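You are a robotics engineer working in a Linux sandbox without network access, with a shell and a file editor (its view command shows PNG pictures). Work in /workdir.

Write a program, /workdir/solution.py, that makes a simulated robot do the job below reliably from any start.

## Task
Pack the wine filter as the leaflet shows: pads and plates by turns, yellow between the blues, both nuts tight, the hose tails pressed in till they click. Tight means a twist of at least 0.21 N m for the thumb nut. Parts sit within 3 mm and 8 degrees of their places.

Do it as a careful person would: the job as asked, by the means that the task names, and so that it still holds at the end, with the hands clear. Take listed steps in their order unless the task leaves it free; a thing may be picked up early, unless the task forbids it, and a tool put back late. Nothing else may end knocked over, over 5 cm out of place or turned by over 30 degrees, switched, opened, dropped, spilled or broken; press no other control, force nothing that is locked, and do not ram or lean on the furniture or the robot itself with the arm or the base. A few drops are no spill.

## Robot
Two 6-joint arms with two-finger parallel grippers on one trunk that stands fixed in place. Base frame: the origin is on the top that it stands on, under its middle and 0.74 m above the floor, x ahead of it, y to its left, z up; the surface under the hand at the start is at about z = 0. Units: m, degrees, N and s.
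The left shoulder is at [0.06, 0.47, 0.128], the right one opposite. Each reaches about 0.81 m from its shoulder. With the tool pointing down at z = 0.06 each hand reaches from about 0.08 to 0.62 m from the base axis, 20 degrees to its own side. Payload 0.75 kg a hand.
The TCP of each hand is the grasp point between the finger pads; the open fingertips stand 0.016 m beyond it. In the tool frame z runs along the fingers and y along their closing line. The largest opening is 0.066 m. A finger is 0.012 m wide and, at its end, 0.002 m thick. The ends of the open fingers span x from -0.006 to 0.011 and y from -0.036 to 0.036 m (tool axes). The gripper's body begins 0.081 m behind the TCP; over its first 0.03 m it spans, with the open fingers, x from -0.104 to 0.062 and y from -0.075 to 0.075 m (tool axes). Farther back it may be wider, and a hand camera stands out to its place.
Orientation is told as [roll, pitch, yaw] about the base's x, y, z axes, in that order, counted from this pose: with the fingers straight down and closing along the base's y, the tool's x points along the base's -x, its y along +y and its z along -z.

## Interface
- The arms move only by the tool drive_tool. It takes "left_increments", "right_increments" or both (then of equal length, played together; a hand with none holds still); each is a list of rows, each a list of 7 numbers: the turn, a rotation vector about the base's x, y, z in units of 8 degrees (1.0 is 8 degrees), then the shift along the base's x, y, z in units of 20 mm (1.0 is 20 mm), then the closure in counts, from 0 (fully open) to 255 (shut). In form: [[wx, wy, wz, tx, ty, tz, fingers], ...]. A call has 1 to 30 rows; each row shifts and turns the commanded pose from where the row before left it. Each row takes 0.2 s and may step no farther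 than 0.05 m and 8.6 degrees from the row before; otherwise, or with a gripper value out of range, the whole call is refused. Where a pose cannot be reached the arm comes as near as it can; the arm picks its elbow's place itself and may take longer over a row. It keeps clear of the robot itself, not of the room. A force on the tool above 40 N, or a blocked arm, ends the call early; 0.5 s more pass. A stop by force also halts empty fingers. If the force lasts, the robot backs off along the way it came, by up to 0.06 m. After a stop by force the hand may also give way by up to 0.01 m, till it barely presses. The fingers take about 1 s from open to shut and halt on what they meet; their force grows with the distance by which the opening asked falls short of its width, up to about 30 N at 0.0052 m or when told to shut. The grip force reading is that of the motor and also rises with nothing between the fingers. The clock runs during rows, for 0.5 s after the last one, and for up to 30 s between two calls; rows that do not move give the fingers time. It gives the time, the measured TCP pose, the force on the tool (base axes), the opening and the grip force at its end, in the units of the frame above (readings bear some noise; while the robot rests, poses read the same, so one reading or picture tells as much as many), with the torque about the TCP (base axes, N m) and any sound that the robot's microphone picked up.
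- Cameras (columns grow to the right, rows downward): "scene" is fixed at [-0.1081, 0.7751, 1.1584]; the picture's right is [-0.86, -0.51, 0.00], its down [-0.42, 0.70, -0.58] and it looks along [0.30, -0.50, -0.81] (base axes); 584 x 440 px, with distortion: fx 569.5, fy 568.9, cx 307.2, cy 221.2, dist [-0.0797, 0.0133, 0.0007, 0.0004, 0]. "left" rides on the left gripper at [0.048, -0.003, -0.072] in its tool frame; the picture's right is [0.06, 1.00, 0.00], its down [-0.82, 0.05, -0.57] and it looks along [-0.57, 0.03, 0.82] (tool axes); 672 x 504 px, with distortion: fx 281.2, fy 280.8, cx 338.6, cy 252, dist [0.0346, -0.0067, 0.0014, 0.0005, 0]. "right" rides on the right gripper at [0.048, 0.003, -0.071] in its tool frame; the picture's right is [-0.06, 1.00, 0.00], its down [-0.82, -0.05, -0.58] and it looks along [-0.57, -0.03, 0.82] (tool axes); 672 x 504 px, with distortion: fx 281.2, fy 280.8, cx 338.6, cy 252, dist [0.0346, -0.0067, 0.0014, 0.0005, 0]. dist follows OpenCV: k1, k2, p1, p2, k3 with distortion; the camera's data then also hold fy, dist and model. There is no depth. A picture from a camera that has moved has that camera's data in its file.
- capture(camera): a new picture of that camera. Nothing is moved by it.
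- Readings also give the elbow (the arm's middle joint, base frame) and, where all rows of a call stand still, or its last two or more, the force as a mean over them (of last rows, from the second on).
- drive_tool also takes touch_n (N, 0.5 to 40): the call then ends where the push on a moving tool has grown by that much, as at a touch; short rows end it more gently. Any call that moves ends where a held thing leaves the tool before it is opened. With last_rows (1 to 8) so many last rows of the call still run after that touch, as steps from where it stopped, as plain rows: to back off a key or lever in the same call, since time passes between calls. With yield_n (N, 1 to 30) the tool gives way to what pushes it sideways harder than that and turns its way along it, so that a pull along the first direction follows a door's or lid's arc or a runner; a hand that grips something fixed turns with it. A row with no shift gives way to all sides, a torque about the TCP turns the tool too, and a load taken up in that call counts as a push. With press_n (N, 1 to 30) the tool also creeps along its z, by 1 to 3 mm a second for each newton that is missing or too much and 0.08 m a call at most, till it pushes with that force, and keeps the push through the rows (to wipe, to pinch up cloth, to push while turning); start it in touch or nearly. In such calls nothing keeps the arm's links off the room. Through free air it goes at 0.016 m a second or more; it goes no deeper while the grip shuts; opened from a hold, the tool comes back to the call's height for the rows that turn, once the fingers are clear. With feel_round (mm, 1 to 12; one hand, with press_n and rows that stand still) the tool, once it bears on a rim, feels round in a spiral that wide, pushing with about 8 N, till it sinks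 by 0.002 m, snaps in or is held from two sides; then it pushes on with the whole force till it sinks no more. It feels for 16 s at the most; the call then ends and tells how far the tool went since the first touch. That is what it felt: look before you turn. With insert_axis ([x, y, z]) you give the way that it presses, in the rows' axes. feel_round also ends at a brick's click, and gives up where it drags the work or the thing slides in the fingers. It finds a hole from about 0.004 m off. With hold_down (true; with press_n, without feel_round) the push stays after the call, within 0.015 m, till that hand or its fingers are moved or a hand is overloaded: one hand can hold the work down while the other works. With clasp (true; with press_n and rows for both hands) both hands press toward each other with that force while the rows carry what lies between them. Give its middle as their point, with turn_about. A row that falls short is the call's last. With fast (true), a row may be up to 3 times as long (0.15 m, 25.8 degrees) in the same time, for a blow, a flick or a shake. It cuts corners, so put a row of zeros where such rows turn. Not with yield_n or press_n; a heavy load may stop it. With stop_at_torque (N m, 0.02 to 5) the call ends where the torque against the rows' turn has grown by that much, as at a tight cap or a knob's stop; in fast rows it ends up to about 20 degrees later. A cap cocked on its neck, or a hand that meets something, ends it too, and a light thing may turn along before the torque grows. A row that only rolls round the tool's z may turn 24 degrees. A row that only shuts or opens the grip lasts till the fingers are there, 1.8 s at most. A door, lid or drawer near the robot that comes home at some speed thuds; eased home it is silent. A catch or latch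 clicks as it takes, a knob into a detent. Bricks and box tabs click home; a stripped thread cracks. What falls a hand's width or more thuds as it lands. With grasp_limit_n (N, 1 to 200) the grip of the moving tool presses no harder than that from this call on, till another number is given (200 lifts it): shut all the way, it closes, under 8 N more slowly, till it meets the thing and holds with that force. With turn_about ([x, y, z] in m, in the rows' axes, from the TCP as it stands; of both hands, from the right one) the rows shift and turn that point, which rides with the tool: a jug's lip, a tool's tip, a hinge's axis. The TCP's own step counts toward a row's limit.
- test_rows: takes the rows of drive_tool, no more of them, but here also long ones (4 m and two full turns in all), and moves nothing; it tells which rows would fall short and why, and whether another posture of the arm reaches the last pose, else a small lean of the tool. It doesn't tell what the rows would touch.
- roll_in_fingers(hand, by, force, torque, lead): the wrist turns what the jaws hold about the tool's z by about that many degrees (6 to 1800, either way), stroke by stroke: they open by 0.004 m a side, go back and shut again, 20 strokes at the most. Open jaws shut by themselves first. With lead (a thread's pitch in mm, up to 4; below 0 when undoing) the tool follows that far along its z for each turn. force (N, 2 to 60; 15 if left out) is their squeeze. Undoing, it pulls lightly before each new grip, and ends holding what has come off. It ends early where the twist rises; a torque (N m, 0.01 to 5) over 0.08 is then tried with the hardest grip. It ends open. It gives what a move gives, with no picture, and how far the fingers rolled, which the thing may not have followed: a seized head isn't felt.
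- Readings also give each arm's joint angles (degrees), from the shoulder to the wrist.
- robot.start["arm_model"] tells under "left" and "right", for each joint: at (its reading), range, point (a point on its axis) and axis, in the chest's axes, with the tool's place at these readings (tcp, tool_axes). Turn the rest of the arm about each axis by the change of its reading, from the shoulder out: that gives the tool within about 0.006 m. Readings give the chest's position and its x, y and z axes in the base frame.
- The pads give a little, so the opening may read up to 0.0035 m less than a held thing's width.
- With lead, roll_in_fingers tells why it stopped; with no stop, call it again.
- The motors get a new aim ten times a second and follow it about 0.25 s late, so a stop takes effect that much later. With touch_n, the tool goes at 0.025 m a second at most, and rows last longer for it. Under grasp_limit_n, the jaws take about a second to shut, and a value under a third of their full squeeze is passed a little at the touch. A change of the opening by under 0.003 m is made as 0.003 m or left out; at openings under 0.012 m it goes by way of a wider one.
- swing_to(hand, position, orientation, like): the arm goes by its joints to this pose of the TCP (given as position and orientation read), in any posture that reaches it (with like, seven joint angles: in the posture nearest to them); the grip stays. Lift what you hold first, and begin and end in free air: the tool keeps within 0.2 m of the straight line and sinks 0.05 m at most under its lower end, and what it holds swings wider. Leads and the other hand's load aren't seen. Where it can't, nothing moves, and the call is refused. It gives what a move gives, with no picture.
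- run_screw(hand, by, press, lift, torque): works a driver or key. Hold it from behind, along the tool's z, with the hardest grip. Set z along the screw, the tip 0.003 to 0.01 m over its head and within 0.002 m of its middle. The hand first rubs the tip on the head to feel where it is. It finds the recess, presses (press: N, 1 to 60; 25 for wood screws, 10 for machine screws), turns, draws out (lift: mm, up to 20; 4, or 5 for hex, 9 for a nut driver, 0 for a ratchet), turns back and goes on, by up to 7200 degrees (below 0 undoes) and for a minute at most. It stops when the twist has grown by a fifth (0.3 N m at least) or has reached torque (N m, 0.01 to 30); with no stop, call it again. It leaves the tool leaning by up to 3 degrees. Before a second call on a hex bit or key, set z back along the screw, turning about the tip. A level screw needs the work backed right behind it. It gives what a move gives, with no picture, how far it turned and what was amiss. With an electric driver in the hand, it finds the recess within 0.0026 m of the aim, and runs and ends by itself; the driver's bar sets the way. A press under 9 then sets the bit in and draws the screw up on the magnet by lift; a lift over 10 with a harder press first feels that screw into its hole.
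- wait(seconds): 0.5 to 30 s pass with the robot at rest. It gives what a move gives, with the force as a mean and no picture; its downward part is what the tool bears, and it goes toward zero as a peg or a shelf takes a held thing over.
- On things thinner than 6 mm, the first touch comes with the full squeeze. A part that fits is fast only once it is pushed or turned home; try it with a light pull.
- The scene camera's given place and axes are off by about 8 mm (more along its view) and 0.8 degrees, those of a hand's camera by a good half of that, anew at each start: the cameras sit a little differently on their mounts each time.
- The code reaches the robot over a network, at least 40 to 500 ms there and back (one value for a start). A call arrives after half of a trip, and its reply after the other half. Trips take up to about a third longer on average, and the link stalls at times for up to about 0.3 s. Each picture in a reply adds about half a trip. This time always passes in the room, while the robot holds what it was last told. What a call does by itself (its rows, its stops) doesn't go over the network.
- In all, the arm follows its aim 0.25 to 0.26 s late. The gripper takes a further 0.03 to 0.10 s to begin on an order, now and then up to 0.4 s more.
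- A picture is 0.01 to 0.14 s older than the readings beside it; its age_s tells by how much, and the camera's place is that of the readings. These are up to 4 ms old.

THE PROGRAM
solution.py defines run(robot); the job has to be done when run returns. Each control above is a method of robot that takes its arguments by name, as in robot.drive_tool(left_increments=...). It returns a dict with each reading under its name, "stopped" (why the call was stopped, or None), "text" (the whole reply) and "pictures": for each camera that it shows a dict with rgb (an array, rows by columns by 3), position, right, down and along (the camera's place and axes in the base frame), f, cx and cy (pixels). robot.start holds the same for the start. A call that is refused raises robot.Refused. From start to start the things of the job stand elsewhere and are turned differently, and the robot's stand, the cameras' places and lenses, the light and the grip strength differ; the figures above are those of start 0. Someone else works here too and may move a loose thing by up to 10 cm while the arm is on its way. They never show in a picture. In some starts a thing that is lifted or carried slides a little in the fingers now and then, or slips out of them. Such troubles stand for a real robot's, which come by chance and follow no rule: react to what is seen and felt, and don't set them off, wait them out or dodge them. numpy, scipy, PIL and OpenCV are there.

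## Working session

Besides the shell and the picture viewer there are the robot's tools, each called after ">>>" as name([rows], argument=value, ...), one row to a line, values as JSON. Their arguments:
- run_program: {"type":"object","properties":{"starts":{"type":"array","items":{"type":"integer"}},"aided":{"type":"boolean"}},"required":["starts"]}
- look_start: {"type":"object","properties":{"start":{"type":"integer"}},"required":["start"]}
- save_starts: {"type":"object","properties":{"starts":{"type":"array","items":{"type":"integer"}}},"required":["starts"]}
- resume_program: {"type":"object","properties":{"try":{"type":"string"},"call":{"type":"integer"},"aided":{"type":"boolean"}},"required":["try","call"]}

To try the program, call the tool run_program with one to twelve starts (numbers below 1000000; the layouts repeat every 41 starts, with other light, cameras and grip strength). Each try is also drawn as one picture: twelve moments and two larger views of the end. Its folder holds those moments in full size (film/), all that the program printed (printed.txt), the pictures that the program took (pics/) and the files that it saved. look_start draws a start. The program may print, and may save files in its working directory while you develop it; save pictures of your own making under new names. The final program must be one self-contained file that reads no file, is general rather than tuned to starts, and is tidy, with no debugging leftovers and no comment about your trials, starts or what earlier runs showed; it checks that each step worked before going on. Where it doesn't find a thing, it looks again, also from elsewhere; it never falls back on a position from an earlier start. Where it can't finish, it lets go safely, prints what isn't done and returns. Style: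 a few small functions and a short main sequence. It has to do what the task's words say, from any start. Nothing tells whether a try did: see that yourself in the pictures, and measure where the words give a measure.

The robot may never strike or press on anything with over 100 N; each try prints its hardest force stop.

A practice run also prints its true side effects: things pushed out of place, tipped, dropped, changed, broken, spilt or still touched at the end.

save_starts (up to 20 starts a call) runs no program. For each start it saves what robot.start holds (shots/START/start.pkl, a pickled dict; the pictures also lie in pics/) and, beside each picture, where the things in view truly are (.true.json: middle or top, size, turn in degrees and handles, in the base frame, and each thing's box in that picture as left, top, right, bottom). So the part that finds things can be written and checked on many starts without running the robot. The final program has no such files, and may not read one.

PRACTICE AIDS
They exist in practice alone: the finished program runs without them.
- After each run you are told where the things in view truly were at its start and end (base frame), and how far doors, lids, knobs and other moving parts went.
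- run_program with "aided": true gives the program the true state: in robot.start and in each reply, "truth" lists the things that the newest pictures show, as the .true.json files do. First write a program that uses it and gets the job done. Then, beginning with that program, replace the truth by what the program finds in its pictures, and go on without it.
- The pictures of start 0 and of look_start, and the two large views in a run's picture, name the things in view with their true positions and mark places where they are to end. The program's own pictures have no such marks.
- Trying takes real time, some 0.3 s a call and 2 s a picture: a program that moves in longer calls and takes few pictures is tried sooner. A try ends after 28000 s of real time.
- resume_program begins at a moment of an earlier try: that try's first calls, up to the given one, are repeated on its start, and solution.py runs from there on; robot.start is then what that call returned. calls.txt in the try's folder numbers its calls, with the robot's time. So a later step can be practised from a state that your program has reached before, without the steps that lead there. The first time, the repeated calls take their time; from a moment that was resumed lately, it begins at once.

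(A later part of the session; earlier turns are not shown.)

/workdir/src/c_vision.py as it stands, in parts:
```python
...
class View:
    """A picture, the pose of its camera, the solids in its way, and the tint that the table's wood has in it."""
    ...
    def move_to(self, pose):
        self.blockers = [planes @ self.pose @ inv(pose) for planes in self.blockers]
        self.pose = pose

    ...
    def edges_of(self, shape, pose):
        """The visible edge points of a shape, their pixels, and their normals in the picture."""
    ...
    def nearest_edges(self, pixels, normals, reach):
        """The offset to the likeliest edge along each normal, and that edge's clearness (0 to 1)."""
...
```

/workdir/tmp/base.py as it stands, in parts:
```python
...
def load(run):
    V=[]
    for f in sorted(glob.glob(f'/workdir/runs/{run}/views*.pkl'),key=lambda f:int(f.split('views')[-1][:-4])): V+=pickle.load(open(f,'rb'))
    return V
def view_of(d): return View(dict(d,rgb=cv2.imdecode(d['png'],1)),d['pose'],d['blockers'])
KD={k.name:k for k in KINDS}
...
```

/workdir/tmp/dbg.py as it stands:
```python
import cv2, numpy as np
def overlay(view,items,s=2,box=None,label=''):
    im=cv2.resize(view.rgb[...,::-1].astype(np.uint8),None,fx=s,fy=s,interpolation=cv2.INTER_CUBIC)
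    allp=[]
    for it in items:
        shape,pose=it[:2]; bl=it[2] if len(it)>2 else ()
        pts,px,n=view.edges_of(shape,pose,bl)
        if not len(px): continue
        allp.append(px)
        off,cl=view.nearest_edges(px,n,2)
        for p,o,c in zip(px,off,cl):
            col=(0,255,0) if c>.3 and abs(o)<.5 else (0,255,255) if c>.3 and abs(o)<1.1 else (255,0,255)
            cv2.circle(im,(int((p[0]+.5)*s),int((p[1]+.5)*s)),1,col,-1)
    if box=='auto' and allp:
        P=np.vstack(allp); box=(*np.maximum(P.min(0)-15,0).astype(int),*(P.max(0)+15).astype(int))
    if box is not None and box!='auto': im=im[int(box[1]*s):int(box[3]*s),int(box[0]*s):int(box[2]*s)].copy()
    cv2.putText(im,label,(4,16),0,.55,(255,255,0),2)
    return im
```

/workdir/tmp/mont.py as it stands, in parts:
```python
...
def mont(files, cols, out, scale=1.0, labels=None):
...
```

>>> run_program(starts=[1,2,5,8,13,15,18,19,21,23,30,31])

```text
start 1: the program ran to its end; ended at 1025 s after 621 calls; force stops 0; side effects: none; picture: runs/021_start1/film.png
truly, at the start (base frame, m): filter pad middle [0.271, 0.466, 0.018], turned -123.0 degrees; blue filter plate middle [0.11, -0.205, 0.02], turned -84.0 degrees; filter pad middle [0.344, 0.419, 0.018], turned -123.0 degrees; yellow filter plate middle [0.283, -0.188, 0.02], turned -84.0 degrees; filter pad middle [0.417, 0.372, 0.018], turned -123.0 degrees; blue filter plate middle [0.197, -0.196, 0.02], turned -84.0 degrees; filter pad middle [0.49, 0.324, 0.018], turned -123.0 degrees; pressure plate middle [0.37, -0.179, 0.028], turned -84.0 degrees; thick washer middle [0.236, 0.159, 0.018], turned -114.0 degrees; thick washer middle [0.175, 0.02, 0.018], turned -114.0 degrees; thumb nut middle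 [0.259, 0.212, 0.016], turned -114.0 degrees; hose tail middle [0.215, 0.111, 0.033], turned -114.0 degrees; thumb nut middle [0.151, -0.033, 0.016], turned -114.0 degrees; hose tail middle [0.196, 0.067, 0.033], turned -114.0 degrees; pad rest middle [0.38, 0.395, 0.008], turned -123.0 degrees; plate rest middle [0.24, -0.192, 0.008], turned -84.0 degrees
truly, at the end (base frame, m): filter pad middle [0.341, 0.095, 0.068], turned -100.0 degrees; blue filter plate middle [0.341, 0.096, 0.038], turned -99.0 degrees; filter pad middle [0.341, 0.095, 0.032], turned -100.0 degrees; yellow filter plate middle [0.341, 0.094, 0.05], turned -100.0 degrees; filter pad middle [0.341, 0.095, 0.044], turned -100.0 degrees; blue filter plate middle [0.341, 0.096, 0.062], turned -100.0 degrees; filter pad middle [0.341, 0.095, 0.056], turned -99.0 degrees; pressure plate middle [0.34, 0.094, 0.082], turned -100.0 degrees; thick washer middle [0.352, 0.166, 0.084], turned -105.0 degrees; thick washer middle [0.328, 0.024, 0.084], turned -110.0 degrees; thumb nut middle [0.353, 0.166, 0.094], turned -89.0 degrees; hose tail middle [0.345, 0.118, 0.107], turned -111.0 degrees; thumb nut middle [0.328, 0.024, 0.094], turned -87.0 degrees; hose tail middle [0.336, 0.071, 0.107], turned -111.0 degrees; pad rest middle [0.38, 0.395, 0.008], turned -123.0 degrees; plate rest middle [0.24, -0.192, 0.008], turned -84.0 degrees
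[495] thumb nut: tight at 0.37 N m
[515] thumb nut: tight at 0.34 N m
[532] thumb nut: tight at 0.43 N m
[548] thumb nut: tight at 0.39 N m
[619] The filter is packed.

start 2: the program ran to its end; ended at 1076 s after 649 calls; force stops 0; side effects: none; picture: runs/021_start2/film.png
truly, at the start (base frame, m): filter pad middle [0.193, 0.326, 0.018], turned -91.0 degrees; blue filter plate middle [0.135, -0.261, 0.02], turned -89.0 degrees; filter pad middle [0.28, 0.324, 0.018], turned -91.0 degrees; yellow filter plate middle [0.309, -0.257, 0.02], turned -89.0 degrees; filter pad middle [0.367, 0.322, 0.018], turned -91.0 degrees; blue filter plate middle [0.222, -0.259, 0.02], turned -89.0 degrees; filter pad middle [0.454, 0.32, 0.018], turned -91.0 degrees; pressure plate middle [0.396, -0.255, 0.028], turned -89.0 degrees; thick washer middle [0.133, 0.099, 0.018], turned -93.0 degrees; thick washer middle [0.125, -0.053, 0.018], turned -93.0 degrees; thumb nut middle [0.136, 0.157, 0.016], turned -93.0 degrees; hose tail middle [0.13, 0.047, 0.033], turned -93.0 degrees; thumb nut middle [0.122, -0.111, 0.016], turned -93.0 degrees; hose tail middle [0.128, -0.001, 0.033], turned -93.0 degrees; pad rest middle [0.323, 0.323, 0.008], turned -91.0 degrees; leaflet middle [0.583, 0.016, 0.133], turned -97.0 degrees
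truly, at the end (base frame, m): filter pad middle [0.26, 0.044, 0.032], turned -96.0 degrees; blue filter plate middle [0.26, 0.045, 0.038], turned -96.0 degrees; filter pad middle [0.26, 0.044, 0.044], turned -96.0 degrees; yellow filter plate middle [0.26, 0.044, 0.05], turned -96.0 degrees; filter pad middle [0.26, 0.045, 0.056], turned -96.0 degrees; blue filter plate middle [0.26, 0.045, 0.062], turned -96.0 degrees; filter pad middle [0.26, 0.044, 0.068], turned -96.0 degrees; pressure plate middle [0.259, 0.043, 0.082], turned -96.0 degrees; thick washer middle [0.267, 0.116, 0.084], turned -95.0 degrees; thick washer middle [0.252, -0.028, 0.084], turned -95.0 degrees; thumb nut middle [0.267, 0.116, 0.094], turned -83.0 degrees; hose tail middle [0.261, 0.067, 0.107], turned -105.0 degrees; thumb nut middle [0.252, -0.027, 0.094], turned -84.0 degrees; hose tail middle [0.256, 0.02, 0.107], turned -104.0 degrees; pad rest middle [0.323, 0.323, 0.008], turned -91.0 degrees; plate rest middle [0.266, -0.258, 0.008], turned -89.0 degrees
[517] thumb nut: tight at 0.35 N m
[534] thumb nut: tight at 0.34 N m
[551] thumb nut: tight at 0.41 N m
[567] thumb nut: tight at 0.44 N m
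[647] The filter is packed.

start 5: the program ran to its end; ended at 1119 s after 635 calls; force stops 0; side effects: none; picture: runs/021_start5/film.png
truly, at the start (base frame, m): filter pad middle [0.357, 0.298, 0.018], turned -92.0 degrees; blue filter plate middle [0.163, -0.266, 0.02], turned -94.0 degrees; filter pad middle [0.444, 0.295, 0.018], turned -92.0 degrees; yellow filter plate middle [0.336, -0.277, 0.02], turned -94.0 degrees; filter pad middle [0.531, 0.292, 0.018], turned -92.0 degrees; blue filter plate middle [0.25, -0.271, 0.02], turned -94.0 degrees; filter pad middle [0.618, 0.289, 0.018], turned -92.0 degrees; pressure plate middle [0.423, -0.283, 0.028], turned -94.0 degrees; thick washer middle [0.212, 0.101, 0.018], turned -106.0 degrees; thick washer middle [0.17, -0.045, 0.018], turned -106.0 degrees; thumb nut middle [0.228, 0.157, 0.016], turned -106.0 degrees; hose tail middle [0.198, 0.051, 0.033], turned -106.0 degrees; thumb nut middle [0.154, -0.101, 0.016], turned -106.0 degrees; hose tail middle [0.184, 0.005, 0.033], turned -106.0 degrees; plate rest middle [0.293, -0.274, 0.008], turned -94.0 degrees; fittings block middle [0.191, 0.028, 0.01], turned -106.0 degrees
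truly, at the end (base frame, m): filter pad middle [0.339, 0.001, 0.032], turned -99.0 degrees; blue filter plate middle [0.339, 0.002, 0.038], turned -98.0 degrees; filter pad middle [0.339, 0.0, 0.044], turned -98.0 degrees; yellow filter plate middle [0.339, 0.001, 0.05], turned -98.0 degrees; filter pad middle [0.338, 0.001, 0.056], turned -98.0 degrees; blue filter plate middle [0.339, 0.002, 0.062], turned -99.0 degrees; filter pad middle [0.339, 0.0, 0.068], turned -99.0 degrees; pressure plate middle [0.338, 0.0, 0.082], turned -98.0 degrees; thick washer middle [0.349, 0.072, 0.084], turned -110.0 degrees; thick washer middle [0.328, -0.071, 0.084], turned -108.0 degrees; thumb nut middle [0.349, 0.072, 0.094], turned -88.0 degrees; hose tail middle [0.342, 0.024, 0.107], turned -107.0 degrees; thumb nut middle [0.328, -0.07, 0.094], turned -92.0 degrees; hose tail middle [0.335, -0.023, 0.107], turned -104.0 degrees; plate rest middle [0.293, -0.274, 0.008], turned -94.0 degrees; pad rest middle [0.488, 0.293, 0.008], turned -92.0 degrees
[514] thumb nut: tight at 0.37 N m
[533] thumb nut: tight at 0.33 N m
[550] thumb nut: tight at 0.41 N m
[565] thumb nut: tight at 0.36 N m
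[633] The filter is packed.

start 8: the program ran to its end; ended at 1039 s after 574 calls; force stops 1, the hardest at 40 N; side effects: none; picture: runs/021_start8/film.png
truly, at the start (base frame, m): filter pad middle [0.26, 0.365, 0.018], turned -74.0 degrees; blue filter plate middle [0.149, -0.21, 0.02], turned -68.0 degrees; filter pad middle [0.344, 0.388, 0.018], turned -74.0 degrees; yellow filter plate middle [0.311, -0.146, 0.02], turned -68.0 degrees; filter pad middle [0.428, 0.412, 0.018], turned -74.0 degrees; blue filter plate middle [0.23, -0.178, 0.02], turned -68.0 degrees; filter pad middle [0.511, 0.436, 0.018], turned -74.0 degrees; pressure plate middle [0.392, -0.115, 0.028], turned -68.0 degrees; thick washer middle [0.158, 0.16, 0.018], turned -102.0 degrees; thick washer middle [0.126, 0.011, 0.018], turned -102.0 degrees; thumb nut middle [0.17, 0.217, 0.016], turned -102.0 degrees; hose tail middle [0.147, 0.109, 0.033], turned -102.0 degrees; thumb nut middle [0.113, -0.045, 0.016], turned -102.0 degrees; hose tail middle [0.137, 0.062, 0.033], turned -102.0 degrees; pad rest middle [0.386, 0.4, 0.008], turned -74.0 degrees; plate rest middle [0.271, -0.162, 0.008], turned -68.0 degrees
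truly, at the end (base frame, m): filter pad middle [0.288, 0.114, 0.032], turned -79.0 degrees; blue filter plate middle [0.289, 0.113, 0.038], turned -79.0 degrees; filter pad middle [0.288, 0.113, 0.044], turned -79.0 degrees; yellow filter plate middle [0.288, 0.113, 0.05], turned -79.0 degrees; filter pad middle [0.288, 0.113, 0.056], turned -79.0 degrees; blue filter plate middle [0.288, 0.113, 0.062], turned -79.0 degrees; filter pad middle [0.289, 0.113, 0.068], turned -79.0 degrees; pressure plate middle [0.288, 0.113, 0.082], turned -79.0 degrees; thick washer middle [0.274, 0.184, 0.084], turned -105.0 degrees; thumb nut middle [0.274, 0.183, 0.094], turned -90.0 degrees; hose tail middle [0.283, 0.137, 0.107], turned -106.0 degrees; thumb nut middle [0.302, 0.042, 0.094], turned -93.0 degrees; hose tail middle [0.292, 0.09, 0.107], turned -107.0 degrees; pad rest middle [0.386, 0.4, 0.008], turned -74.0 degrees; plate rest middle [0.27, -0.162, 0.008], turned -68.0 degrees; fittings block middle [0.142, 0.09, 0.01], turned -102.0 degrees
[467] thumb nut: tight at 0.34 N m
[483] thumb nut: tight at 0.33 N m
[496] thumb nut: tight at 0.41 N m
[510] thumb nut: tight at 0.36 N m
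[572] The filter is packed.

start 13: the program ran to its end; ended at 1180 s after 623 calls; force stops 0; side effects: none; picture: runs/021_start13/film.png
truly, at the start (base frame, m): filter pad middle [0.376, 0.28, 0.018], turned -92.0 degrees; blue filter plate middle [0.18, -0.233, 0.02], turned -99.0 degrees; filter pad middle [0.463, 0.277, 0.018], turned -92.0 degrees; yellow filter plate middle [0.352, -0.261, 0.02], turned -99.0 degrees; filter pad middle [0.55, 0.274, 0.018], turned -92.0 degrees; blue filter plate middle [0.266, -0.247, 0.02], turned -99.0 degrees; filter pad middle [0.637, 0.271, 0.018], turned -92.0 degrees; pressure plate middle [0.438, -0.275, 0.028], turned -99.0 degrees; thick washer middle [0.229, 0.104, 0.018], turned -88.0 degrees; thick washer middle [0.233, -0.047, 0.018], turned -88.0 degrees; thumb nut middle [0.216, 0.152, 0.016], turned -45.0 degrees; hose tail middle [0.231, 0.052, 0.033], turned -88.0 degrees; thumb nut middle [0.235, -0.105, 0.016], turned -88.0 degrees; hose tail middle [0.232, 0.004, 0.033], turned -88.0 degrees; plate rest middle [0.309, -0.254, 0.008], turned -99.0 degrees; fittings block middle [0.231, 0.028, 0.01], turned -88.0 degrees
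truly, at the end (base frame, m): filter pad middle [0.36, 0.033, 0.032], turned -100.0 degrees; blue filter plate middle [0.36, 0.032, 0.038], turned -100.0 degrees; filter pad middle [0.36, 0.032, 0.044], turned -100.0 degrees; yellow filter plate middle [0.36, 0.033, 0.05], turned -100.0 degrees; filter pad middle [0.361, 0.032, 0.056], turned -100.0 degrees; blue filter plate middle [0.362, 0.033, 0.062], turned -100.0 degrees; filter pad middle [0.361, 0.033, 0.068], turned -100.0 degrees; pressure plate middle [0.361, 0.033, 0.082], turned -100.0 degrees; thick washer middle [0.373, 0.104, 0.084], turned -88.0 degrees; thumb nut middle [0.373, 0.104, 0.094], turned -40.0 degrees; hose tail middle [0.365, 0.057, 0.107], turned -88.0 degrees; thumb nut middle [0.349, -0.038, 0.094], turned -94.0 degrees; hose tail middle [0.357, 0.01, 0.107], turned -86.0 degrees; plate rest middle [0.309, -0.254, 0.008], turned -99.0 degrees; pad rest middle [0.506, 0.276, 0.008], turned -92.0 degrees; fittings block middle [0.231, 0.029, 0.01], turned -88.0 degrees
[479] thumb nut: tight at 0.34 N m
[499] thumb nut: tight at 0.35 N m
[515] thumb nut: tight at 0.39 N m
[533] thumb nut: tight at 0.39 N m
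[621] The filter is packed.

start 15: the program ran to its end; ended at 1034 s after 585 calls; force stops 0; side effects: none; picture: runs/021_start15/film.png
truly, at the start (base frame, m): filter pad middle [0.169, 0.268, 0.018], turned -80.0 degrees; blue filter plate middle [0.236, -0.31, 0.02], turned -85.0 degrees; filter pad middle [0.255, 0.282, 0.018], turned -80.0 degrees; yellow filter plate middle [0.409, -0.297, 0.02], turned -85.0 degrees; filter pad middle [0.34, 0.297, 0.018], turned -80.0 degrees; blue filter plate middle [0.323, -0.303, 0.02], turned -85.0 degrees; filter pad middle [0.426, 0.311, 0.018], turned -80.0 degrees; pressure plate middle [0.496, -0.29, 0.028], turned -85.0 degrees; thick washer middle [0.152, 0.011, 0.018], turned -58.0 degrees; thick washer middle [0.233, -0.118, 0.018], turned -58.0 degrees; thumb nut middle [0.122, 0.06, 0.016], turned -58.0 degrees; hose tail middle [0.18, -0.033, 0.033], turned -58.0 degrees; thumb nut middle [0.264, -0.167, 0.016], turned -58.0 degrees; hose tail middle [0.206, -0.073, 0.033], turned -58.0 degrees; pad rest middle [0.298, 0.289, 0.008], turned -80.0 degrees; fittings block middle [0.193, -0.053, 0.01], turned -58.0 degrees
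truly, at the end (base frame, m): filter pad middle [0.316, -0.031, 0.032], turned -82.0 degrees; blue filter plate middle [0.315, -0.031, 0.038], turned -82.0 degrees; filter pad middle [0.316, -0.031, 0.044], turned -82.0 degrees; yellow filter plate middle [0.316, -0.031, 0.05], turned -82.0 degrees; filter pad middle [0.315, -0.032, 0.056], turned -82.0 degrees; blue filter plate middle [0.316, -0.031, 0.062], turned -82.0 degrees; filter pad middle [0.316, -0.031, 0.068], turned -82.0 degrees; pressure plate middle [0.316, -0.03, 0.082], turned -82.0 degrees; thumb nut middle [0.306, 0.04, 0.094], turned -48.0 degrees; hose tail middle [0.313, -0.007, 0.107], turned -56.0 degrees; thumb nut middle [0.325, -0.103, 0.094], turned -36.0 degrees; hose tail middle [0.319, -0.054, 0.107], turned -68.0 degrees; pad rest middle [0.298, 0.29, 0.008], turned -80.0 degrees; plate rest middle [0.366, -0.3, 0.008], turned -85.0 degrees; fittings block middle [0.192, -0.052, 0.01], turned -58.0 degrees; stabiliser tub middle [0.593, 0.577, 0.04], turned -70.0 degrees
[468] thumb nut: tight at 0.34 N m
[489] thumb nut: tight at 0.33 N m
[504] thumb nut: tight at 0.37 N m
[519] thumb nut: tight at 0.41 N m
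[583] The filter is packed.

start 18: the program ran to its end; ended at 412 s after 223 calls; force stops 3, the hardest at 61 N; side effects: none; picture: runs/021_start18/film.png
truly, at the start (base frame, m): filter pad middle [0.249, 0.35, 0.018], turned -80.0 degrees; blue filter plate middle [0.153, -0.225, 0.02], turned -84.0 degrees; filter pad middle [0.335, 0.365, 0.018], turned -80.0 degrees; yellow filter plate middle [0.326, -0.207, 0.02], turned -84.0 degrees; filter pad middle [0.42, 0.38, 0.018], turned -80.0 degrees; blue filter plate middle [0.24, -0.216, 0.02], turned -84.0 degrees; filter pad middle [0.506, 0.396, 0.018], turned -80.0 degrees; pressure plate middle [0.413, -0.197, 0.028], turned -84.0 degrees; thick washer middle [0.251, 0.138, 0.018], turned -75.0 degrees; thick washer middle [0.291, -0.009, 0.018], turned -75.0 degrees; thumb nut middle [0.235, 0.194, 0.016], turned -75.0 degrees; hose tail middle [0.264, 0.088, 0.033], turned -75.0 degrees; thumb nut middle [0.31, -0.052, 0.016], turned 115.0 degrees; hose tail middle [0.277, 0.041, 0.033], turned -75.0 degrees; plate rest middle [0.283, -0.211, 0.008], turned -84.0 degrees; fittings block middle [0.271, 0.064, 0.01], turned -75.0 degrees
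truly, at the end (base frame, m): filter pad middle [0.367, 0.095, 0.032], turned -92.0 degrees; blue filter plate middle [0.152, -0.226, 0.02], turned -83.0 degrees; filter pad middle [0.335, 0.365, 0.018], turned -80.0 degrees; yellow filter plate middle [0.326, -0.207, 0.02], turned -84.0 degrees; filter pad middle [0.42, 0.38, 0.018], turned -80.0 degrees; blue filter plate middle [0.24, -0.216, 0.02], turned -84.0 degrees; filter pad middle [0.506, 0.396, 0.018], turned -80.0 degrees; pressure plate middle [0.413, -0.197, 0.028], turned -84.0 degrees; thick washer middle [0.251, 0.138, 0.018], turned -75.0 degrees; thick washer middle [0.291, -0.009, 0.018], turned -75.0 degrees; thumb nut middle [0.235, 0.194, 0.016], turned -75.0 degrees; hose tail middle [0.264, 0.088, 0.033], turned -75.0 degrees; thumb nut middle [0.31, -0.052, 0.016], turned 115.0 degrees; hose tail middle [0.277, 0.041, 0.033], turned -75.0 degrees; pad rest middle [0.378, 0.373, 0.008], turned -80.0 degrees; plate rest middle [0.283, -0.211, 0.008], turned -84.0 degrees
[74] blue filter plate: the fingers did not close on it
[98] blue filter plate: stopped in row 19 (right hand): the force on the tool passed its limit at 61 N (the readings are from after the stop); the commanded pose is now the measured one
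[114] blue filter plate: stopped in row 20 (right hand): the force on the tool passed its limit at 50 N (the readings are from after the stop); the commanded pose is now the measured one
[136] blue filter plate: stopped in row 21 (right hand): the force on the tool passed its limit at 49 N (the readings are from after the stop); the commanded pose is now the measured one
[156] blue filter plate: the fingers did not close on it
[176] blue filter plate: the fingers did not close on it
[196] blue filter plate: the fingers did not close on it
[217] blue filter plate: the fingers did not close on it
[219] Stopped: the blue filter plate could not be put on. Not done: put_on blue filter plate; put_on filter pad; put_on yellow filter plate; put_on filter pad; put_on blue filter plate; put_on filter pad; put_on pressure plate; put_on thick washer; put_on thick washer; put_on thumb nut; run_down thumb nut; put_on thumb nut; run_down thumb nut; tighten thumb nut; tighten thumb nut; tighten thumb nut; tighten thumb nut; put_on hose tail; press_home hose tail; put_on hose tail; press_home hose tail

start 19: the program ran to its end; ended at 360 s after 251 calls; force stops 0; side effects: none; picture: runs/021_start19/film.png
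truly, at the start (base frame, m): filter pad middle [0.226, 0.448, 0.018], turned -81.0 degrees; blue filter plate middle [0.163, -0.094, 0.02], turned -113.0 degrees; filter pad middle [0.312, 0.462, 0.018], turned -81.0 degrees; yellow filter plate middle [0.323, -0.163, 0.02], turned -113.0 degrees; filter pad middle [0.398, 0.475, 0.018], turned -81.0 degrees; blue filter plate middle [0.243, -0.128, 0.02], turned -113.0 degrees; filter pad middle [0.484, 0.489, 0.018], turned -81.0 degrees; pressure plate middle [0.403, -0.198, 0.028], turned -113.0 degrees; thick washer middle [0.277, 0.246, 0.018], turned -90.0 degrees; thick washer middle [0.278, 0.094, 0.018], turned -90.0 degrees; thumb nut middle [0.277, 0.304, 0.016], turned -90.0 degrees; hose tail middle [0.278, 0.194, 0.033], turned -90.0 degrees; thumb nut middle [0.299, 0.013, 0.012], turned -122.0 degrees; hose tail middle [0.278, 0.146, 0.033], turned -90.0 degrees; pad rest middle [0.355, 0.468, 0.008], turned -81.0 degrees; fittings block middle [0.278, 0.17, 0.01], turned -90.0 degrees
truly, at the end (base frame, m): filter pad middle [0.226, 0.448, 0.018], turned -81.0 degrees; blue filter plate middle [0.163, -0.094, 0.02], turned -113.0 degrees; filter pad middle [0.312, 0.462, 0.018], turned -81.0 degrees; yellow filter plate middle [0.323, -0.163, 0.02], turned -113.0 degrees; filter pad middle [0.398, 0.475, 0.018], turned -81.0 degrees; blue filter plate middle [0.243, -0.128, 0.02], turned -113.0 degrees; filter pad middle [0.484, 0.489, 0.018], turned -81.0 degrees; pressure plate middle [0.403, -0.198, 0.028], turned -113.0 degrees; thick washer middle [0.277, 0.246, 0.018], turned -90.0 degrees; thick washer middle [0.278, 0.094, 0.018], turned -90.0 degrees; thumb nut middle [0.277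, 0.304, 0.016], turned -90.0 degrees; hose tail middle [0.278, 0.194, 0.033], turned -90.0 degrees; thumb nut middle [0.299, 0.013, 0.012], turned -122.0 degrees; hose tail middle [0.278, 0.146, 0.033], turned -90.0 degrees; pad rest middle [0.355, 0.468, 0.008], turned -81.0 degrees; fittings block middle [0.278, 0.17, 0.01], turned -90.0 degrees
[56] filter pad: the fingers did not close on it
[83] filter pad: the fingers did not close on it
[110] filter pad: the fingers did not close on it
[137] filter pad: the fingers did not close on it
[164] filter pad: the fingers did not close on it
[191] filter pad: the fingers did not close on it
[218] filter pad: the fingers did not close on it
[245] filter pad: the fingers did not close on it
[247] Stopped: the filter pad could not be put on. Not done: put_on filter pad; put_on blue filter plate; put_on filter pad; put_on yellow filter plate; put_on filter pad; put_on blue filter plate; put_on filter pad; put_on pressure plate; put_on thick washer; put_on thick washer; put_on thumb nut; run_down thumb nut; put_on thumb nut; run_down thumb nut; tighten thumb nut; tighten thumb nut; tighten thumb nut; tighten thumb nut; put_on hose tail; press_home hose tail; put_on hose tail; press_home hose tail

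start 21: the program ran to its end; ended at 1112 s after 638 calls; force stops 0; side effects: none; picture: runs/021_start21/film.png
truly, at the start (base frame, m): filter pad middle [0.145, 0.234, 0.018], turned -105.0 degrees; blue filter plate middle [0.284, -0.366, 0.02], turned -94.0 degrees; filter pad middle [0.229, 0.211, 0.018], turned -105.0 degrees; yellow filter plate middle [0.458, -0.378, 0.02], turned -94.0 degrees; filter pad middle [0.313, 0.188, 0.018], turned -105.0 degrees; blue filter plate middle [0.371, -0.372, 0.02], turned -94.0 degrees; filter pad middle [0.397, 0.165, 0.018], turned -105.0 degrees; pressure plate middle [0.545, -0.383, 0.028], turned -94.0 degrees; thick washer middle [0.188, -0.025, 0.018], turned -90.0 degrees; thick washer middle [0.188, -0.177, 0.018], turned -90.0 degrees; thumb nut middle [0.188, 0.033, 0.016], turned -90.0 degrees; hose tail middle [0.188, -0.077, 0.033], turned -90.0 degrees; thumb nut middle [0.187, -0.235, 0.016], turned -90.0 degrees; hose tail middle [0.188, -0.125, 0.033], turned -90.0 degrees; plate rest middle [0.414, -0.375, 0.008], turned -94.0 degrees; fittings block middle [0.188, -0.101, 0.01], turned -90.0 degrees
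truly, at the end (base frame, m): filter pad middle [0.273, -0.08, 0.032], turned -87.0 degrees; blue filter plate middle [0.273, -0.08, 0.038], turned -87.0 degrees; filter pad middle [0.272, -0.081, 0.044], turned -87.0 degrees; yellow filter plate middle [0.273, -0.081, 0.05], turned -87.0 degrees; filter pad middle [0.272, -0.081, 0.068], turned -87.0 degrees; blue filter plate middle [0.272, -0.08, 0.062], turned -86.0 degrees; filter pad middle [0.273, -0.081, 0.056], turned -87.0 degrees; pressure plate middle [0.273, -0.081, 0.082], turned -86.0 degrees; thick washer middle [0.268, -0.009, 0.084], turned -90.0 degrees; thick washer middle [0.277, -0.153, 0.084], turned -90.0 degrees; thumb nut middle [0.268, -0.009, 0.094], turned -63.0 degrees; hose tail middle [0.271, -0.057, 0.107], turned -74.0 degrees; thumb nut middle [0.277, -0.153, 0.094], turned -66.0 degrees; hose tail middle [0.275, -0.105, 0.107], turned -90.0 degrees; plate rest middle [0.414, -0.375, 0.008], turned -94.0 degrees; pad rest middle [0.271, 0.2, 0.008], turned -105.0 degrees
[508] thumb nut: tight at 0.35 N m
[526] thumb nut: tight at 0.34 N m
[540] thumb nut: tight at 0.40 N m
[561] thumb nut: tight at 0.43 N m
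[636] The filter is packed.

start 23: the program ran to its end; ended at 1034 s after 583 calls; force stops 0; side effects: none; picture: runs/021_start23/film.png
truly, at the start (base frame, m): filter pad middle [0.089, 0.252, 0.018], turned -80.0 degrees; blue filter plate middle [0.261, -0.251, 0.02], turned -77.0 degrees; filter pad middle [0.175, 0.266, 0.018], turned -80.0 degrees; yellow filter plate middle [0.43, -0.212, 0.02], turned -77.0 degrees; filter pad middle [0.261, 0.281, 0.018], turned -80.0 degrees; blue filter plate middle [0.345, -0.231, 0.02], turned -77.0 degrees; filter pad middle [0.346, 0.295, 0.018], turned -80.0 degrees; pressure plate middle [0.503, -0.126, 0.027], turned -71.0 degrees; thick washer middle [0.115, 0.061, 0.018], turned -54.0 degrees; thick washer middle [0.204, -0.061, 0.018], turned -54.0 degrees; thumb nut middle [0.08, 0.108, 0.016], turned -54.0 degrees; hose tail middle [0.145, 0.019, 0.033], turned -54.0 degrees; thumb nut middle [0.239, -0.108, 0.016], turned -54.0 degrees; hose tail middle [0.174, -0.02, 0.033], turned -54.0 degrees; pad rest middle [0.218, 0.273, 0.008], turned -80.0 degrees; fittings block middle [0.16, 0.0, 0.01], turned -54.0 degrees
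truly, at the end (base frame, m): filter pad middle [0.29, 0.018, 0.044], turned -79.0 degrees; blue filter plate middle [0.291, 0.018, 0.038], turned -78.0 degrees; filter pad middle [0.292, 0.017, 0.032], turned 101.0 degrees; yellow filter plate middle [0.292, 0.018, 0.05], turned -78.0 degrees; filter pad middle [0.291, 0.018, 0.056], turned 102.0 degrees; blue filter plate middle [0.292, 0.018, 0.062], turned -79.0 degrees; filter pad middle [0.292, 0.018, 0.068], turned 101.0 degrees; pressure plate middle [0.291, 0.017, 0.082], turned -78.0 degrees; thick washer middle [0.277, 0.087, 0.084], turned -53.0 degrees; thick washer middle [0.306, -0.053, 0.084], turned -52.0 degrees; thumb nut middle [0.277, 0.088, 0.094], turned -42.0 degrees; hose tail middle [0.296, -0.006, 0.107], turned -47.0 degrees; thumb nut middle [0.306, -0.053, 0.094], turned -41.0 degrees; hose tail middle [0.286, 0.041, 0.107], turned -52.0 degrees; pad rest middle [0.218, 0.273, 0.008], turned -80.0 degrees; plate rest middle [0.389, -0.221, 0.008], turned -77.0 degrees
[467] thumb nut: tight at 0.36 N m
[486] thumb nut: tight at 0.34 N m
[502] thumb nut: tight at 0.40 N m
[518] thumb nut: tight at 0.37 N m
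[581] The filter is packed.

start 30: the program ran to its end; ended at 1129 s after 635 calls; force stops 0; side effects: none; picture: runs/021_start30/film.png
truly, at the start (base frame, m): filter pad middle [0.438, 0.373, 0.018], turned -120.0 degrees; blue filter plate middle [0.132, -0.249, 0.02], turned -75.0 degrees; filter pad middle [0.514, 0.33, 0.018], turned -120.0 degrees; yellow filter plate middle [0.3, -0.203, 0.02], turned -75.0 degrees; filter pad middle [0.59, 0.287, 0.018], turned -120.0 degrees; blue filter plate middle [0.216, -0.226, 0.02], turned -75.0 degrees; filter pad middle [0.665, 0.244, 0.018], turned -120.0 degrees; pressure plate middle [0.384, -0.181, 0.028], turned -75.0 degrees; thick washer middle [0.273, 0.172, 0.018], turned -104.0 degrees; thick washer middle [0.236, 0.025, 0.018], turned -104.0 degrees; thumb nut middle [0.287, 0.228, 0.016], turned -104.0 degrees; hose tail middle [0.26, 0.122, 0.033], turned -104.0 degrees; thumb nut middle [0.222, -0.032, 0.016], turned -104.0 degrees; hose tail middle [0.249, 0.075, 0.033], turned -104.0 degrees; fittings block middle [0.254, 0.098, 0.01], turned -104.0 degrees; plate rest middle [0.258, -0.215, 0.008], turned -75.0 degrees
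truly, at the end (base frame, m): filter pad middle [0.332, 0.088, 0.032], turned -102.0 degrees; blue filter plate middle [0.332, 0.088, 0.038], turned -102.0 degrees; filter pad middle [0.332, 0.088, 0.056], turned -102.0 degrees; blue filter plate middle [0.332, 0.088, 0.062], turned -102.0 degrees; filter pad middle [0.332, 0.087, 0.068], turned -102.0 degrees; pressure plate middle [0.332, 0.087, 0.082], turned -102.0 degrees; thick washer middle [0.347, 0.159, 0.084], turned -111.0 degrees; thumb nut middle [0.347, 0.159, 0.094], turned -98.0 degrees; hose tail middle [0.337, 0.111, 0.107], turned -108.0 degrees; thumb nut middle [0.317, 0.018, 0.094], turned -94.0 degrees; hose tail middle [0.327, 0.064, 0.107], turned -107.0 degrees; plate rest middle [0.258, -0.215, 0.008], turned -75.0 degrees; fittings block middle [0.254, 0.097, 0.01], turned -104.0 degrees; pad rest middle [0.552, 0.308, 0.008], turned -120.0 degrees
[207] filter pad: it had to be drawn nearer
[215] filter pad: it had to be drawn nearer
[508] thumb nut: tight at 0.36 N m
[528] thumb nut: tight at 0.35 N m
[542] thumb nut: tight at 0.37 N m
[560] thumb nut: tight at 0.40 N m
[633] The filter is packed.

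start 31: the program ran to its end; ended at 1190 s after 626 calls; force stops 0; side effects: none; picture: runs/021_start31/film.png
truly, at the start (base frame, m): filter pad middle [0.387, 0.282, 0.018], turned -90.0 degrees; blue filter plate middle [0.116, -0.222, 0.02], turned -85.0 degrees; filter pad middle [0.474, 0.282, 0.018], turned -90.0 degrees; yellow filter plate middle [0.289, -0.206, 0.02], turned -85.0 degrees; filter pad middle [0.561, 0.282, 0.018], turned -90.0 degrees; blue filter plate middle [0.202, -0.214, 0.02], turned -85.0 degrees; filter pad middle [0.648, 0.282, 0.018], turned -90.0 degrees; pressure plate middle [0.376, -0.198, 0.028], turned -85.0 degrees; thick washer middle [0.219, 0.148, 0.018], turned -95.0 degrees; thick washer middle [0.205, -0.003, 0.018], turned -95.0 degrees; thumb nut middle [0.206, 0.216, 0.016], turned 163.0 degrees; hose tail middle [0.214, 0.097, 0.033], turned -95.0 degrees; thumb nut middle [0.2, -0.061, 0.016], turned -95.0 degrees; hose tail middle [0.21, 0.049, 0.033], turned -95.0 degrees; leaflet middle [0.593, -0.082, 0.133], turned -88.0 degrees; pad rest middle [0.518, 0.282, 0.008], turned -90.0 degrees
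truly, at the end (base frame, m): filter pad middle [0.343, 0.054, 0.032], turned -96.0 degrees; blue filter plate middle [0.343, 0.054, 0.038], turned -96.0 degrees; filter pad middle [0.344, 0.055, 0.044], turned -95.0 degrees; yellow filter plate middle [0.343, 0.055, 0.05], turned -96.0 degrees; filter pad middle [0.343, 0.054, 0.056], turned -96.0 degrees; blue filter plate middle [0.343, 0.055, 0.062], turned -96.0 degrees; filter pad middle [0.343, 0.054, 0.068], turned -95.0 degrees; pressure plate middle [0.343, 0.054, 0.082], turned -95.0 degrees; thick washer middle [0.349, 0.126, 0.084], turned -96.0 degrees; thumb nut middle [0.35, 0.127, 0.094], turned 162.0 degrees; hose tail middle [0.345, 0.078, 0.107], turned -105.0 degrees; thumb nut middle [0.336, -0.017, 0.094], turned -87.0 degrees; hose tail middle [0.341, 0.03, 0.107], turned -104.0 degrees; plate rest middle [0.246, -0.21, 0.008], turned -85.0 degrees; pad rest middle [0.518, 0.282, 0.008], turned -90.0 degrees; fittings block middle [0.212, 0.074, 0.01], turned -95.0 degrees
[211] filter pad: it had to be drawn nearer
[505] thumb nut: tight at 0.35 N m
[527] thumb nut: tight at 0.34 N m
[542] thumb nut: tight at 0.44 N m
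[557] thumb nut: tight at 0.44 N m
[624] The filter is packed.
```

```bash
cd /workdir; awk '/STEP 1 /,0' runs/021_start18/log.txt | cut -c1-160 | head -32; echo; head -42 runs/021_start19/log.txt | cut -c1-190; grep -h "REPLY" runs/021_start*/log.txt | cut -c13-200 | sed 's/row [0-9]*//; s/; the commanded.*//' | sort | uniq -c
cat >> tmp/base.py <<'E'

def views_of(run):
    V={};F={};S=[]; f=open(f'/workdir/runs/{run}/views.pk','rb')
    while True:
        try: t,n,d=pickle.load(f)
        except Exception: break
        if t=='view': V[n]=d
        elif t=='fit': F.setdefault(n,[]).append(d)
        else: S.append((n,d))
    return V,F,S
def vw(d): return View(dict(d,rgb=cv2.imdecode(d['jpg'],1)[...,::-1]),d['pose'],d['blockers'],d['wood'])
def ov(view,items,s=1,box=None,label=''):
    im=cv2.resize(view.rgb[...,::-1].astype(np.uint8),None,fx=s,fy=s,interpolation=cv2.INTER_CUBIC)
    for shape,pose in items:
        pts,px,n=view.edges_of(shape,pose)
        if not len(px): continue
        off,cl=view.nearest_edges(px,n,2)
        for p,o,c in zip(px,off,cl):
            cv2.circle(im,(int((p[0]+.5)*s),int((p[1]+.5)*s)),1,(0,255,0) if c>.3 and abs(o)<.5 else (0,255,255) if c>.3 and abs(o)<1.1 else (255,0,255),-1)
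    if box is not None: im=im[int(box[1]*s):int(box[3]*s),int(box[0]*s):int(box[2]*s)].copy()
    cv2.putText(im,label,(4,16),0,.55,(255,255,0),2); return im
def sv(run,ns,cols=2,s=1,box=None,fits=True,out='/workdir/tmp/o.png'):
    V,F,_=views_of(run); ims=[]
    for n in ns:
        v=vw(V[n]); fs=F.get(n,[])[-1:] if fits else []
        if fs: v.move_to(fs[0]['pose'])
        ims.append(ov(v,[(KD[f['kind']].shape,f['fit']) for f in fs],s,box,f'{run} v{n}'))
    if out: mont(ims,cols,out)
    return ims
E
```

```text
  55    115 STEP 1 put_on blue filter plate 0 real 114
  58    123   v20 search plate (152.4 -224.4 14.7 h96 t1.4) d [0.9 -1.1 -1.4 | -1.6 -0.4 2.7] s0.89 n223
  58    123   plan ('right', 'lean', 32, 'x', 8, '(152.4 -224.4 14.7 h-84 t0.0)', '(368.2 94.3 97.4 h-92 t0.0)')
  61    130   v21 pick plate (151.8 -225.1 16.1 h-84 t0.4) d [0.1 -0.4 -0.1 | -0.5 -0.8 1.4] s0.93 n181
  63    132   v22 pick plate (151.8 -225.3 16.0 h-84 t0.2) d [0.1 -0.2 -0.0 | -0.0 -0.2 -0.2] s0.89 n154
  73    142   UNSETTLED [-0.1 0.1 0.1 | -0.9 0.5 20.6] [1.3 1.9 3.4]
  74    145   shut 0.0 [-0.5  1.3  2.3]
  74    145 PRINT blue filter plate: the fingers did not close on it
  78    154   v23 search plate (151.9 -224.5 16.1 h96 t1.8) d [0.0 -1.8 -1.5 | 0.9 -0.5 4.1] s0.95 n238
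  78    154   plan ('right', 'lean', 32, 'x', 8, '(151.9 -224.5 16.1 h-84 t0.0)', '(368.2 94.3 97.4 h-92 t0.0)')
  81    162   v24 pick plate (152.1 -225.1 16.1 h-84 t0.4) d [0.1 -0.4 -0.0 | 0.2 -0.6 0.0] s0.94 n182
  83    164   v25 pick plate (151.9 -225.5 15.7 h-84 t0.3) d [0.0 -0.3 0.0 | -0.2 -0.4 -0.4] s0.89 n153
  93    174   UNSETTLED [0.2 0.1 -0.3 | 0.5 1.4 10.0] [ 1.3 -0.2  4. ]
  94    176   shut 55.0 [ 0.3 -0.2  3.2]
  94    176   picked [0.2 0.1 -0.0 | -5.7 -0.3 7.1]
  96    182   REPLY stopped in row 19 (right hand): the force on the tool passed its limit at 61 N (the readings are from after the stop); the commanded pose is
  98    189 PRINT blue filter plate: stopped in row 19 (right hand): the force on the tool passed its limit at 61 N (the readings are from after the stop); the 
 102    199   v26 search plate (152.6 -223.2 15.7 h96 t1.9) d [-0.2 -1.9 -1.1 | -1.4 0.8 3.7] s0.96 n240
 102    199   plan ('right', 'lean', 32, 'x', 8, '(152.6 -223.2 15.7 h-84 t0.0)', '(368.2 94.3 97.4 h-92 t0.0)')
 105    207   v27 pick plate (152.2 -223.9 16.0 h-84 t0.3) d [0.1 -0.3 0.0 | -0.4 -0.7 0.3] s0.93 n180
 107    209   v28 pick plate (151.8 -224.2 16.0 h-84 t0.3) d [0.0 -0.3 0.0 | -0.4 -0.3 -0.0] s0.89 n154
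 110    214   shut 55.0 [0.3 0.9 2. ]
 110    214   picked [-0.0 -0.3 -0.5 | -1.2 -0.5 0.1]
 112    220   REPLY stopped in row 20 (right hand): the force on the tool passed its limit at 50 N (the readings are from after the stop); the commanded pose is
 114    227 PRINT blue filter plate: stopped in row 20 (right hand): the force on the tool passed its limit at 50 N (the readings are from after the stop); the 
 118    237   v29 search plate (151.6 -223.6 16.1 h97 t1.6) d [-0.2 -1.6 -0.9 | 0.6 0.4 4.1] s0.94 n237
 118    237   plan ('right', 'lean', 32, 'x', 8, '(151.6 -223.6 16.1 h-83 t0.0)', '(368.2 94.3 97.4 h-92 t0.0)')
 121    245   v30 pick plate (151.6 -224.0 16.1 h-83 t0.3) d [0.1 -0.3 0.0 | -0.0 -0.4 0.0] s0.93 n181
 123    247   v31 pick plate (151.2 -224.4 15.9 h-83 t0.3) d [0.0 -0.3 0.0 | -0.4 -0.3 -0.1] s0.87 n153
 132    257   shut 55.0 [-2.7 -0.6  4.3]
 132    257   picked [-0.1 -0.0 -0.1 | -0.1 -0.0 -0.1]
 134    264   REPLY stopped in row 21 (right hand): the force on the tool passed its limit at 49 N (the readings are from after the stop); the commanded pose is

   3      7   v0 search filter (393.8 144.1 -8.8 h84 t1.8) d [-1.1 -1.5 1.3 | 5.8 5.1 -8.8] s0.85 n501
   5     10   v1 calibrate filter (394.9 142.1 -0.0 h84 t0.2) d [-0.1 -0.2 -0.0 | 1.1 -1.9 -0.0] s0.86 n503
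   7     15   v2 calibrate filter (388.8 144.3 0.4 h84 t0.3) d [-0.3 -0.0 -0.0 | -5.1 0.2 0.4] s0.84 n259
   9     19   v3 calibrate filter (395.3 142.2 -0.4 h84 t0.3) d [0.2 0.2 -0.2 | 1.4 -1.8 -0.4] s0.82 n453
  11     22   v4 calibrate filter (394.5 143.8 0.9 h84 t0.2) d [-0.1 0.1 -0.0 | 0.7 -0.3 0.9] s0.79 n462
  13     27   v5 calibrate filter (394.2 143.9 0.7 h84 t0.5) d [0.5 -0.2 -0.1 | 0.4 -0.2 0.7] s0.88 n274
  15     29   v6 calibrate filter (394.6 143.4 -0.3 h84 t0.3) d [0.2 -0.1 -0.1 | 0.8 -0.7 -0.3] s0.84 n356
  15     29   errors left [-0.28 -0.7  -0.53  0.47  2.6  -0.3  -0.    0.29  0.02] [ 3.33 -3.16 -0.54] (2.5 -0.3 0.0 h0 t0.0) filter (381.9 156.1 0.0 h84 t0.0)
  18     40   v7 search filter (374.9 161.3 3.6 h82 t4.2) d [2.7 3.2 -0.9 | -1.1 1.3 3.6] s0.81 n543
  20     42   v8 calibrate filter (381.2 155.7 0.7 h84 t0.2) d [-0.1 0.2 -0.0 | -0.7 -0.4 0.7] s0.78 n527
  22     47   v9 calibrate filter (380.1 155.3 0.7 h84 t0.5) d [0.2 0.4 0.1 | -1.7 -0.9 0.7] s0.89 n350
  24     52   v10 calibrate filter (382.6 157.3 -1.4 h84 t0.7) d [0.5 -0.6 0.0 | 0.7 1.2 -1.4] s0.75 n473
  26     54   v11 calibrate filter (382.9 155.8 0.3 h84 t0.2) d [0.2 -0.2 0.2 | 1.0 -0.3 0.3] s0.66 n332
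  28     60   v12 calibrate filter (381.6 155.5 1.0 h84 t0.5) d [-0.3 0.5 0.1 | -0.3 -0.6 1.0] s0.84 n255
  30     61   v13 calibrate filter (381.9 156.3 -0.2 h84 t0.2) d [-0.1 0.1 -0.0 | 0.0 0.2 -0.2] s0.81 n314
  30     61   errors right [ 0.57  0.15 -0.11 -3.48  0.79 -1.43 -0.04  0.11 -0.09] [1.14 0.16 0.04] (-4.0 3.6 0.0 h1 t0.0) filter (381.9 156.1 0.0 h84 t0.0)
  30     61 STEP 0 put_on filter pad 0 real 57
  33     70   v14 search pad (220.3 450.9 10.9 h100 t0.5) d [0.5 0.2 2.3 | 0.3 -0.1 -1.1] s0.83 n222
  33     70   v14 is_loose plate (218.8 449.6 5.9 h99 t0.7) d [-1.1 -0.4 -0.7 | -1.5 -1.3 3.1] s0.56 n248
  33     70   plan ('left', 'lean', 0, 'x', 2, '(220.3 450.9 10.9 h100 t0.0)', '(381.9 156.1 97.4 h84 t0.0)')
  36     78   v15 pick pad (220.7 449.2 12.5 h99 t0.4) d [-0.1 -0.4 -0.4 | 0.4 -1.7 1.6] s0.99 n139
  38     79   v16 pick pad (221.2 449.2 12.1 h99 t0.4) d [-0.0 -0.4 -0.0 | 0.6 0.1 -0.4] s0.98 n136
  46     86   UNSETTLED [0.3 -0.3 0.2 | -1.9 0.2 18.9] [-0.1 -1.5  2.8]
  55     93   UNSETTLED [0.3 -0.3 0.2 | -1.9 0.2 40.9] [-0.2  0.   3.6]
  56     96   shut 0.0 [ 4.1 -1.5  1.9]
  56     96 PRINT filter pad: the fingers did not close on it
  60    105   v17 search pad (218.3 448.9 12.3 h99 t0.8) d [0.1 -0.8 1.9 | 1.3 -2.1 0.3] s0.95 n239
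  60    105   v17 is_loose plate (218.9 449.1 3.7 h99 t3.2) d [0.2 -2.4 -0.0 | 0.5 0.2 -0.6] s0.64 n271
  60    105   plan ('left', 'lean', 0, 'x', 2, '(218.3 448.9 12.3 h99 t0.0)', '(381.9 156.1 97.4 h84 t0.0)')
  63    114   v18 pick pad (220.6 449.4 12.2 h99 t0.5) d [-0.1 -0.5 -0.0 | 2.3 0.5 -0.1] s0.99 n138
  65    115   v19 pick pad (221.1 449.3 12.1 h99 t0.1) d [-0.1 -0.0 -0.0 | 0.5 -0.1 -0.1] s0.98 n137
  73    122   UNSETTLED [0.4 0.4 -0.0 | -1.1 -0.1 19.6] [0.9 0.3 4.2]
  82    129   UNSETTLED [0.4 0.4 -0.0 | -1.3 -0.3 40.8] [ 0.6 -0.6  4.1]
  83    132   shut 0.0 [ 2.6 -0.3  1.5]
  83    132 PRINT filter pad: the fingers did not close on it
  87    141   v20 search pad (218.4 449.1 12.4 h99 t0.5) d [-0.0 -0.5 1.9 | 1.4 -1.9 0.4] s0.96 n241
  87    141   v20 is_loose plate (219.1 449.1 3.6 h99 t3.4) d [0.7 -2.9 0.0 | 0.6 0.1 -0.8] s0.65 n277
  87    141   plan ('left', 'lean', 0, 'x', 2, '(218.4 449.1 12.4 h99 t0.0)', '(381.9 156.1 97.4 h84 t0.0)')
  90    149   v21 pick pad (220.6 449.4 12.2 h99 t0.6) d [-0.1 -0.5 -0.0 | 2.2 0.3 -0.1] s0.99 n138
  92    151   v22 pick pad (221.1 449.4 12.2 h99 t0.3) d [-0.1 -0.3 0.0 | 0.5 0.0 -0.1] s0.98 n136
 100    157   UNSETTLED [0.3 0.3 0.1 | -1.3 0.5 18.3] [1.4 0.4 3.3]
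 109    164   UNSETTLED [0.3 0.3 0.1 | -1.3 0.5 40.3] [-0.2  0.   3.6]
     20   REPLY None heard snap
      1   REPLY stopped in  (left hand): the force on the tool passed its limit at 40 N (the readings are from after the stop)
     12   REPLY stopped in  (left hand): the torque grew by the amount asked
      1   REPLY stopped in  (right hand): the force on the tool passed its limit at 49 N (the readings are from after the stop)
      1   REPLY stopped in  (right hand): the force on the tool passed its limit at 50 N (the readings are from after the stop)
      1   REPLY stopped in  (right hand): the force on the tool passed its limit at 61 N (the readings are from after the stop)
      8   REPLY stopped in  (right hand): the torque grew by the amount asked
```

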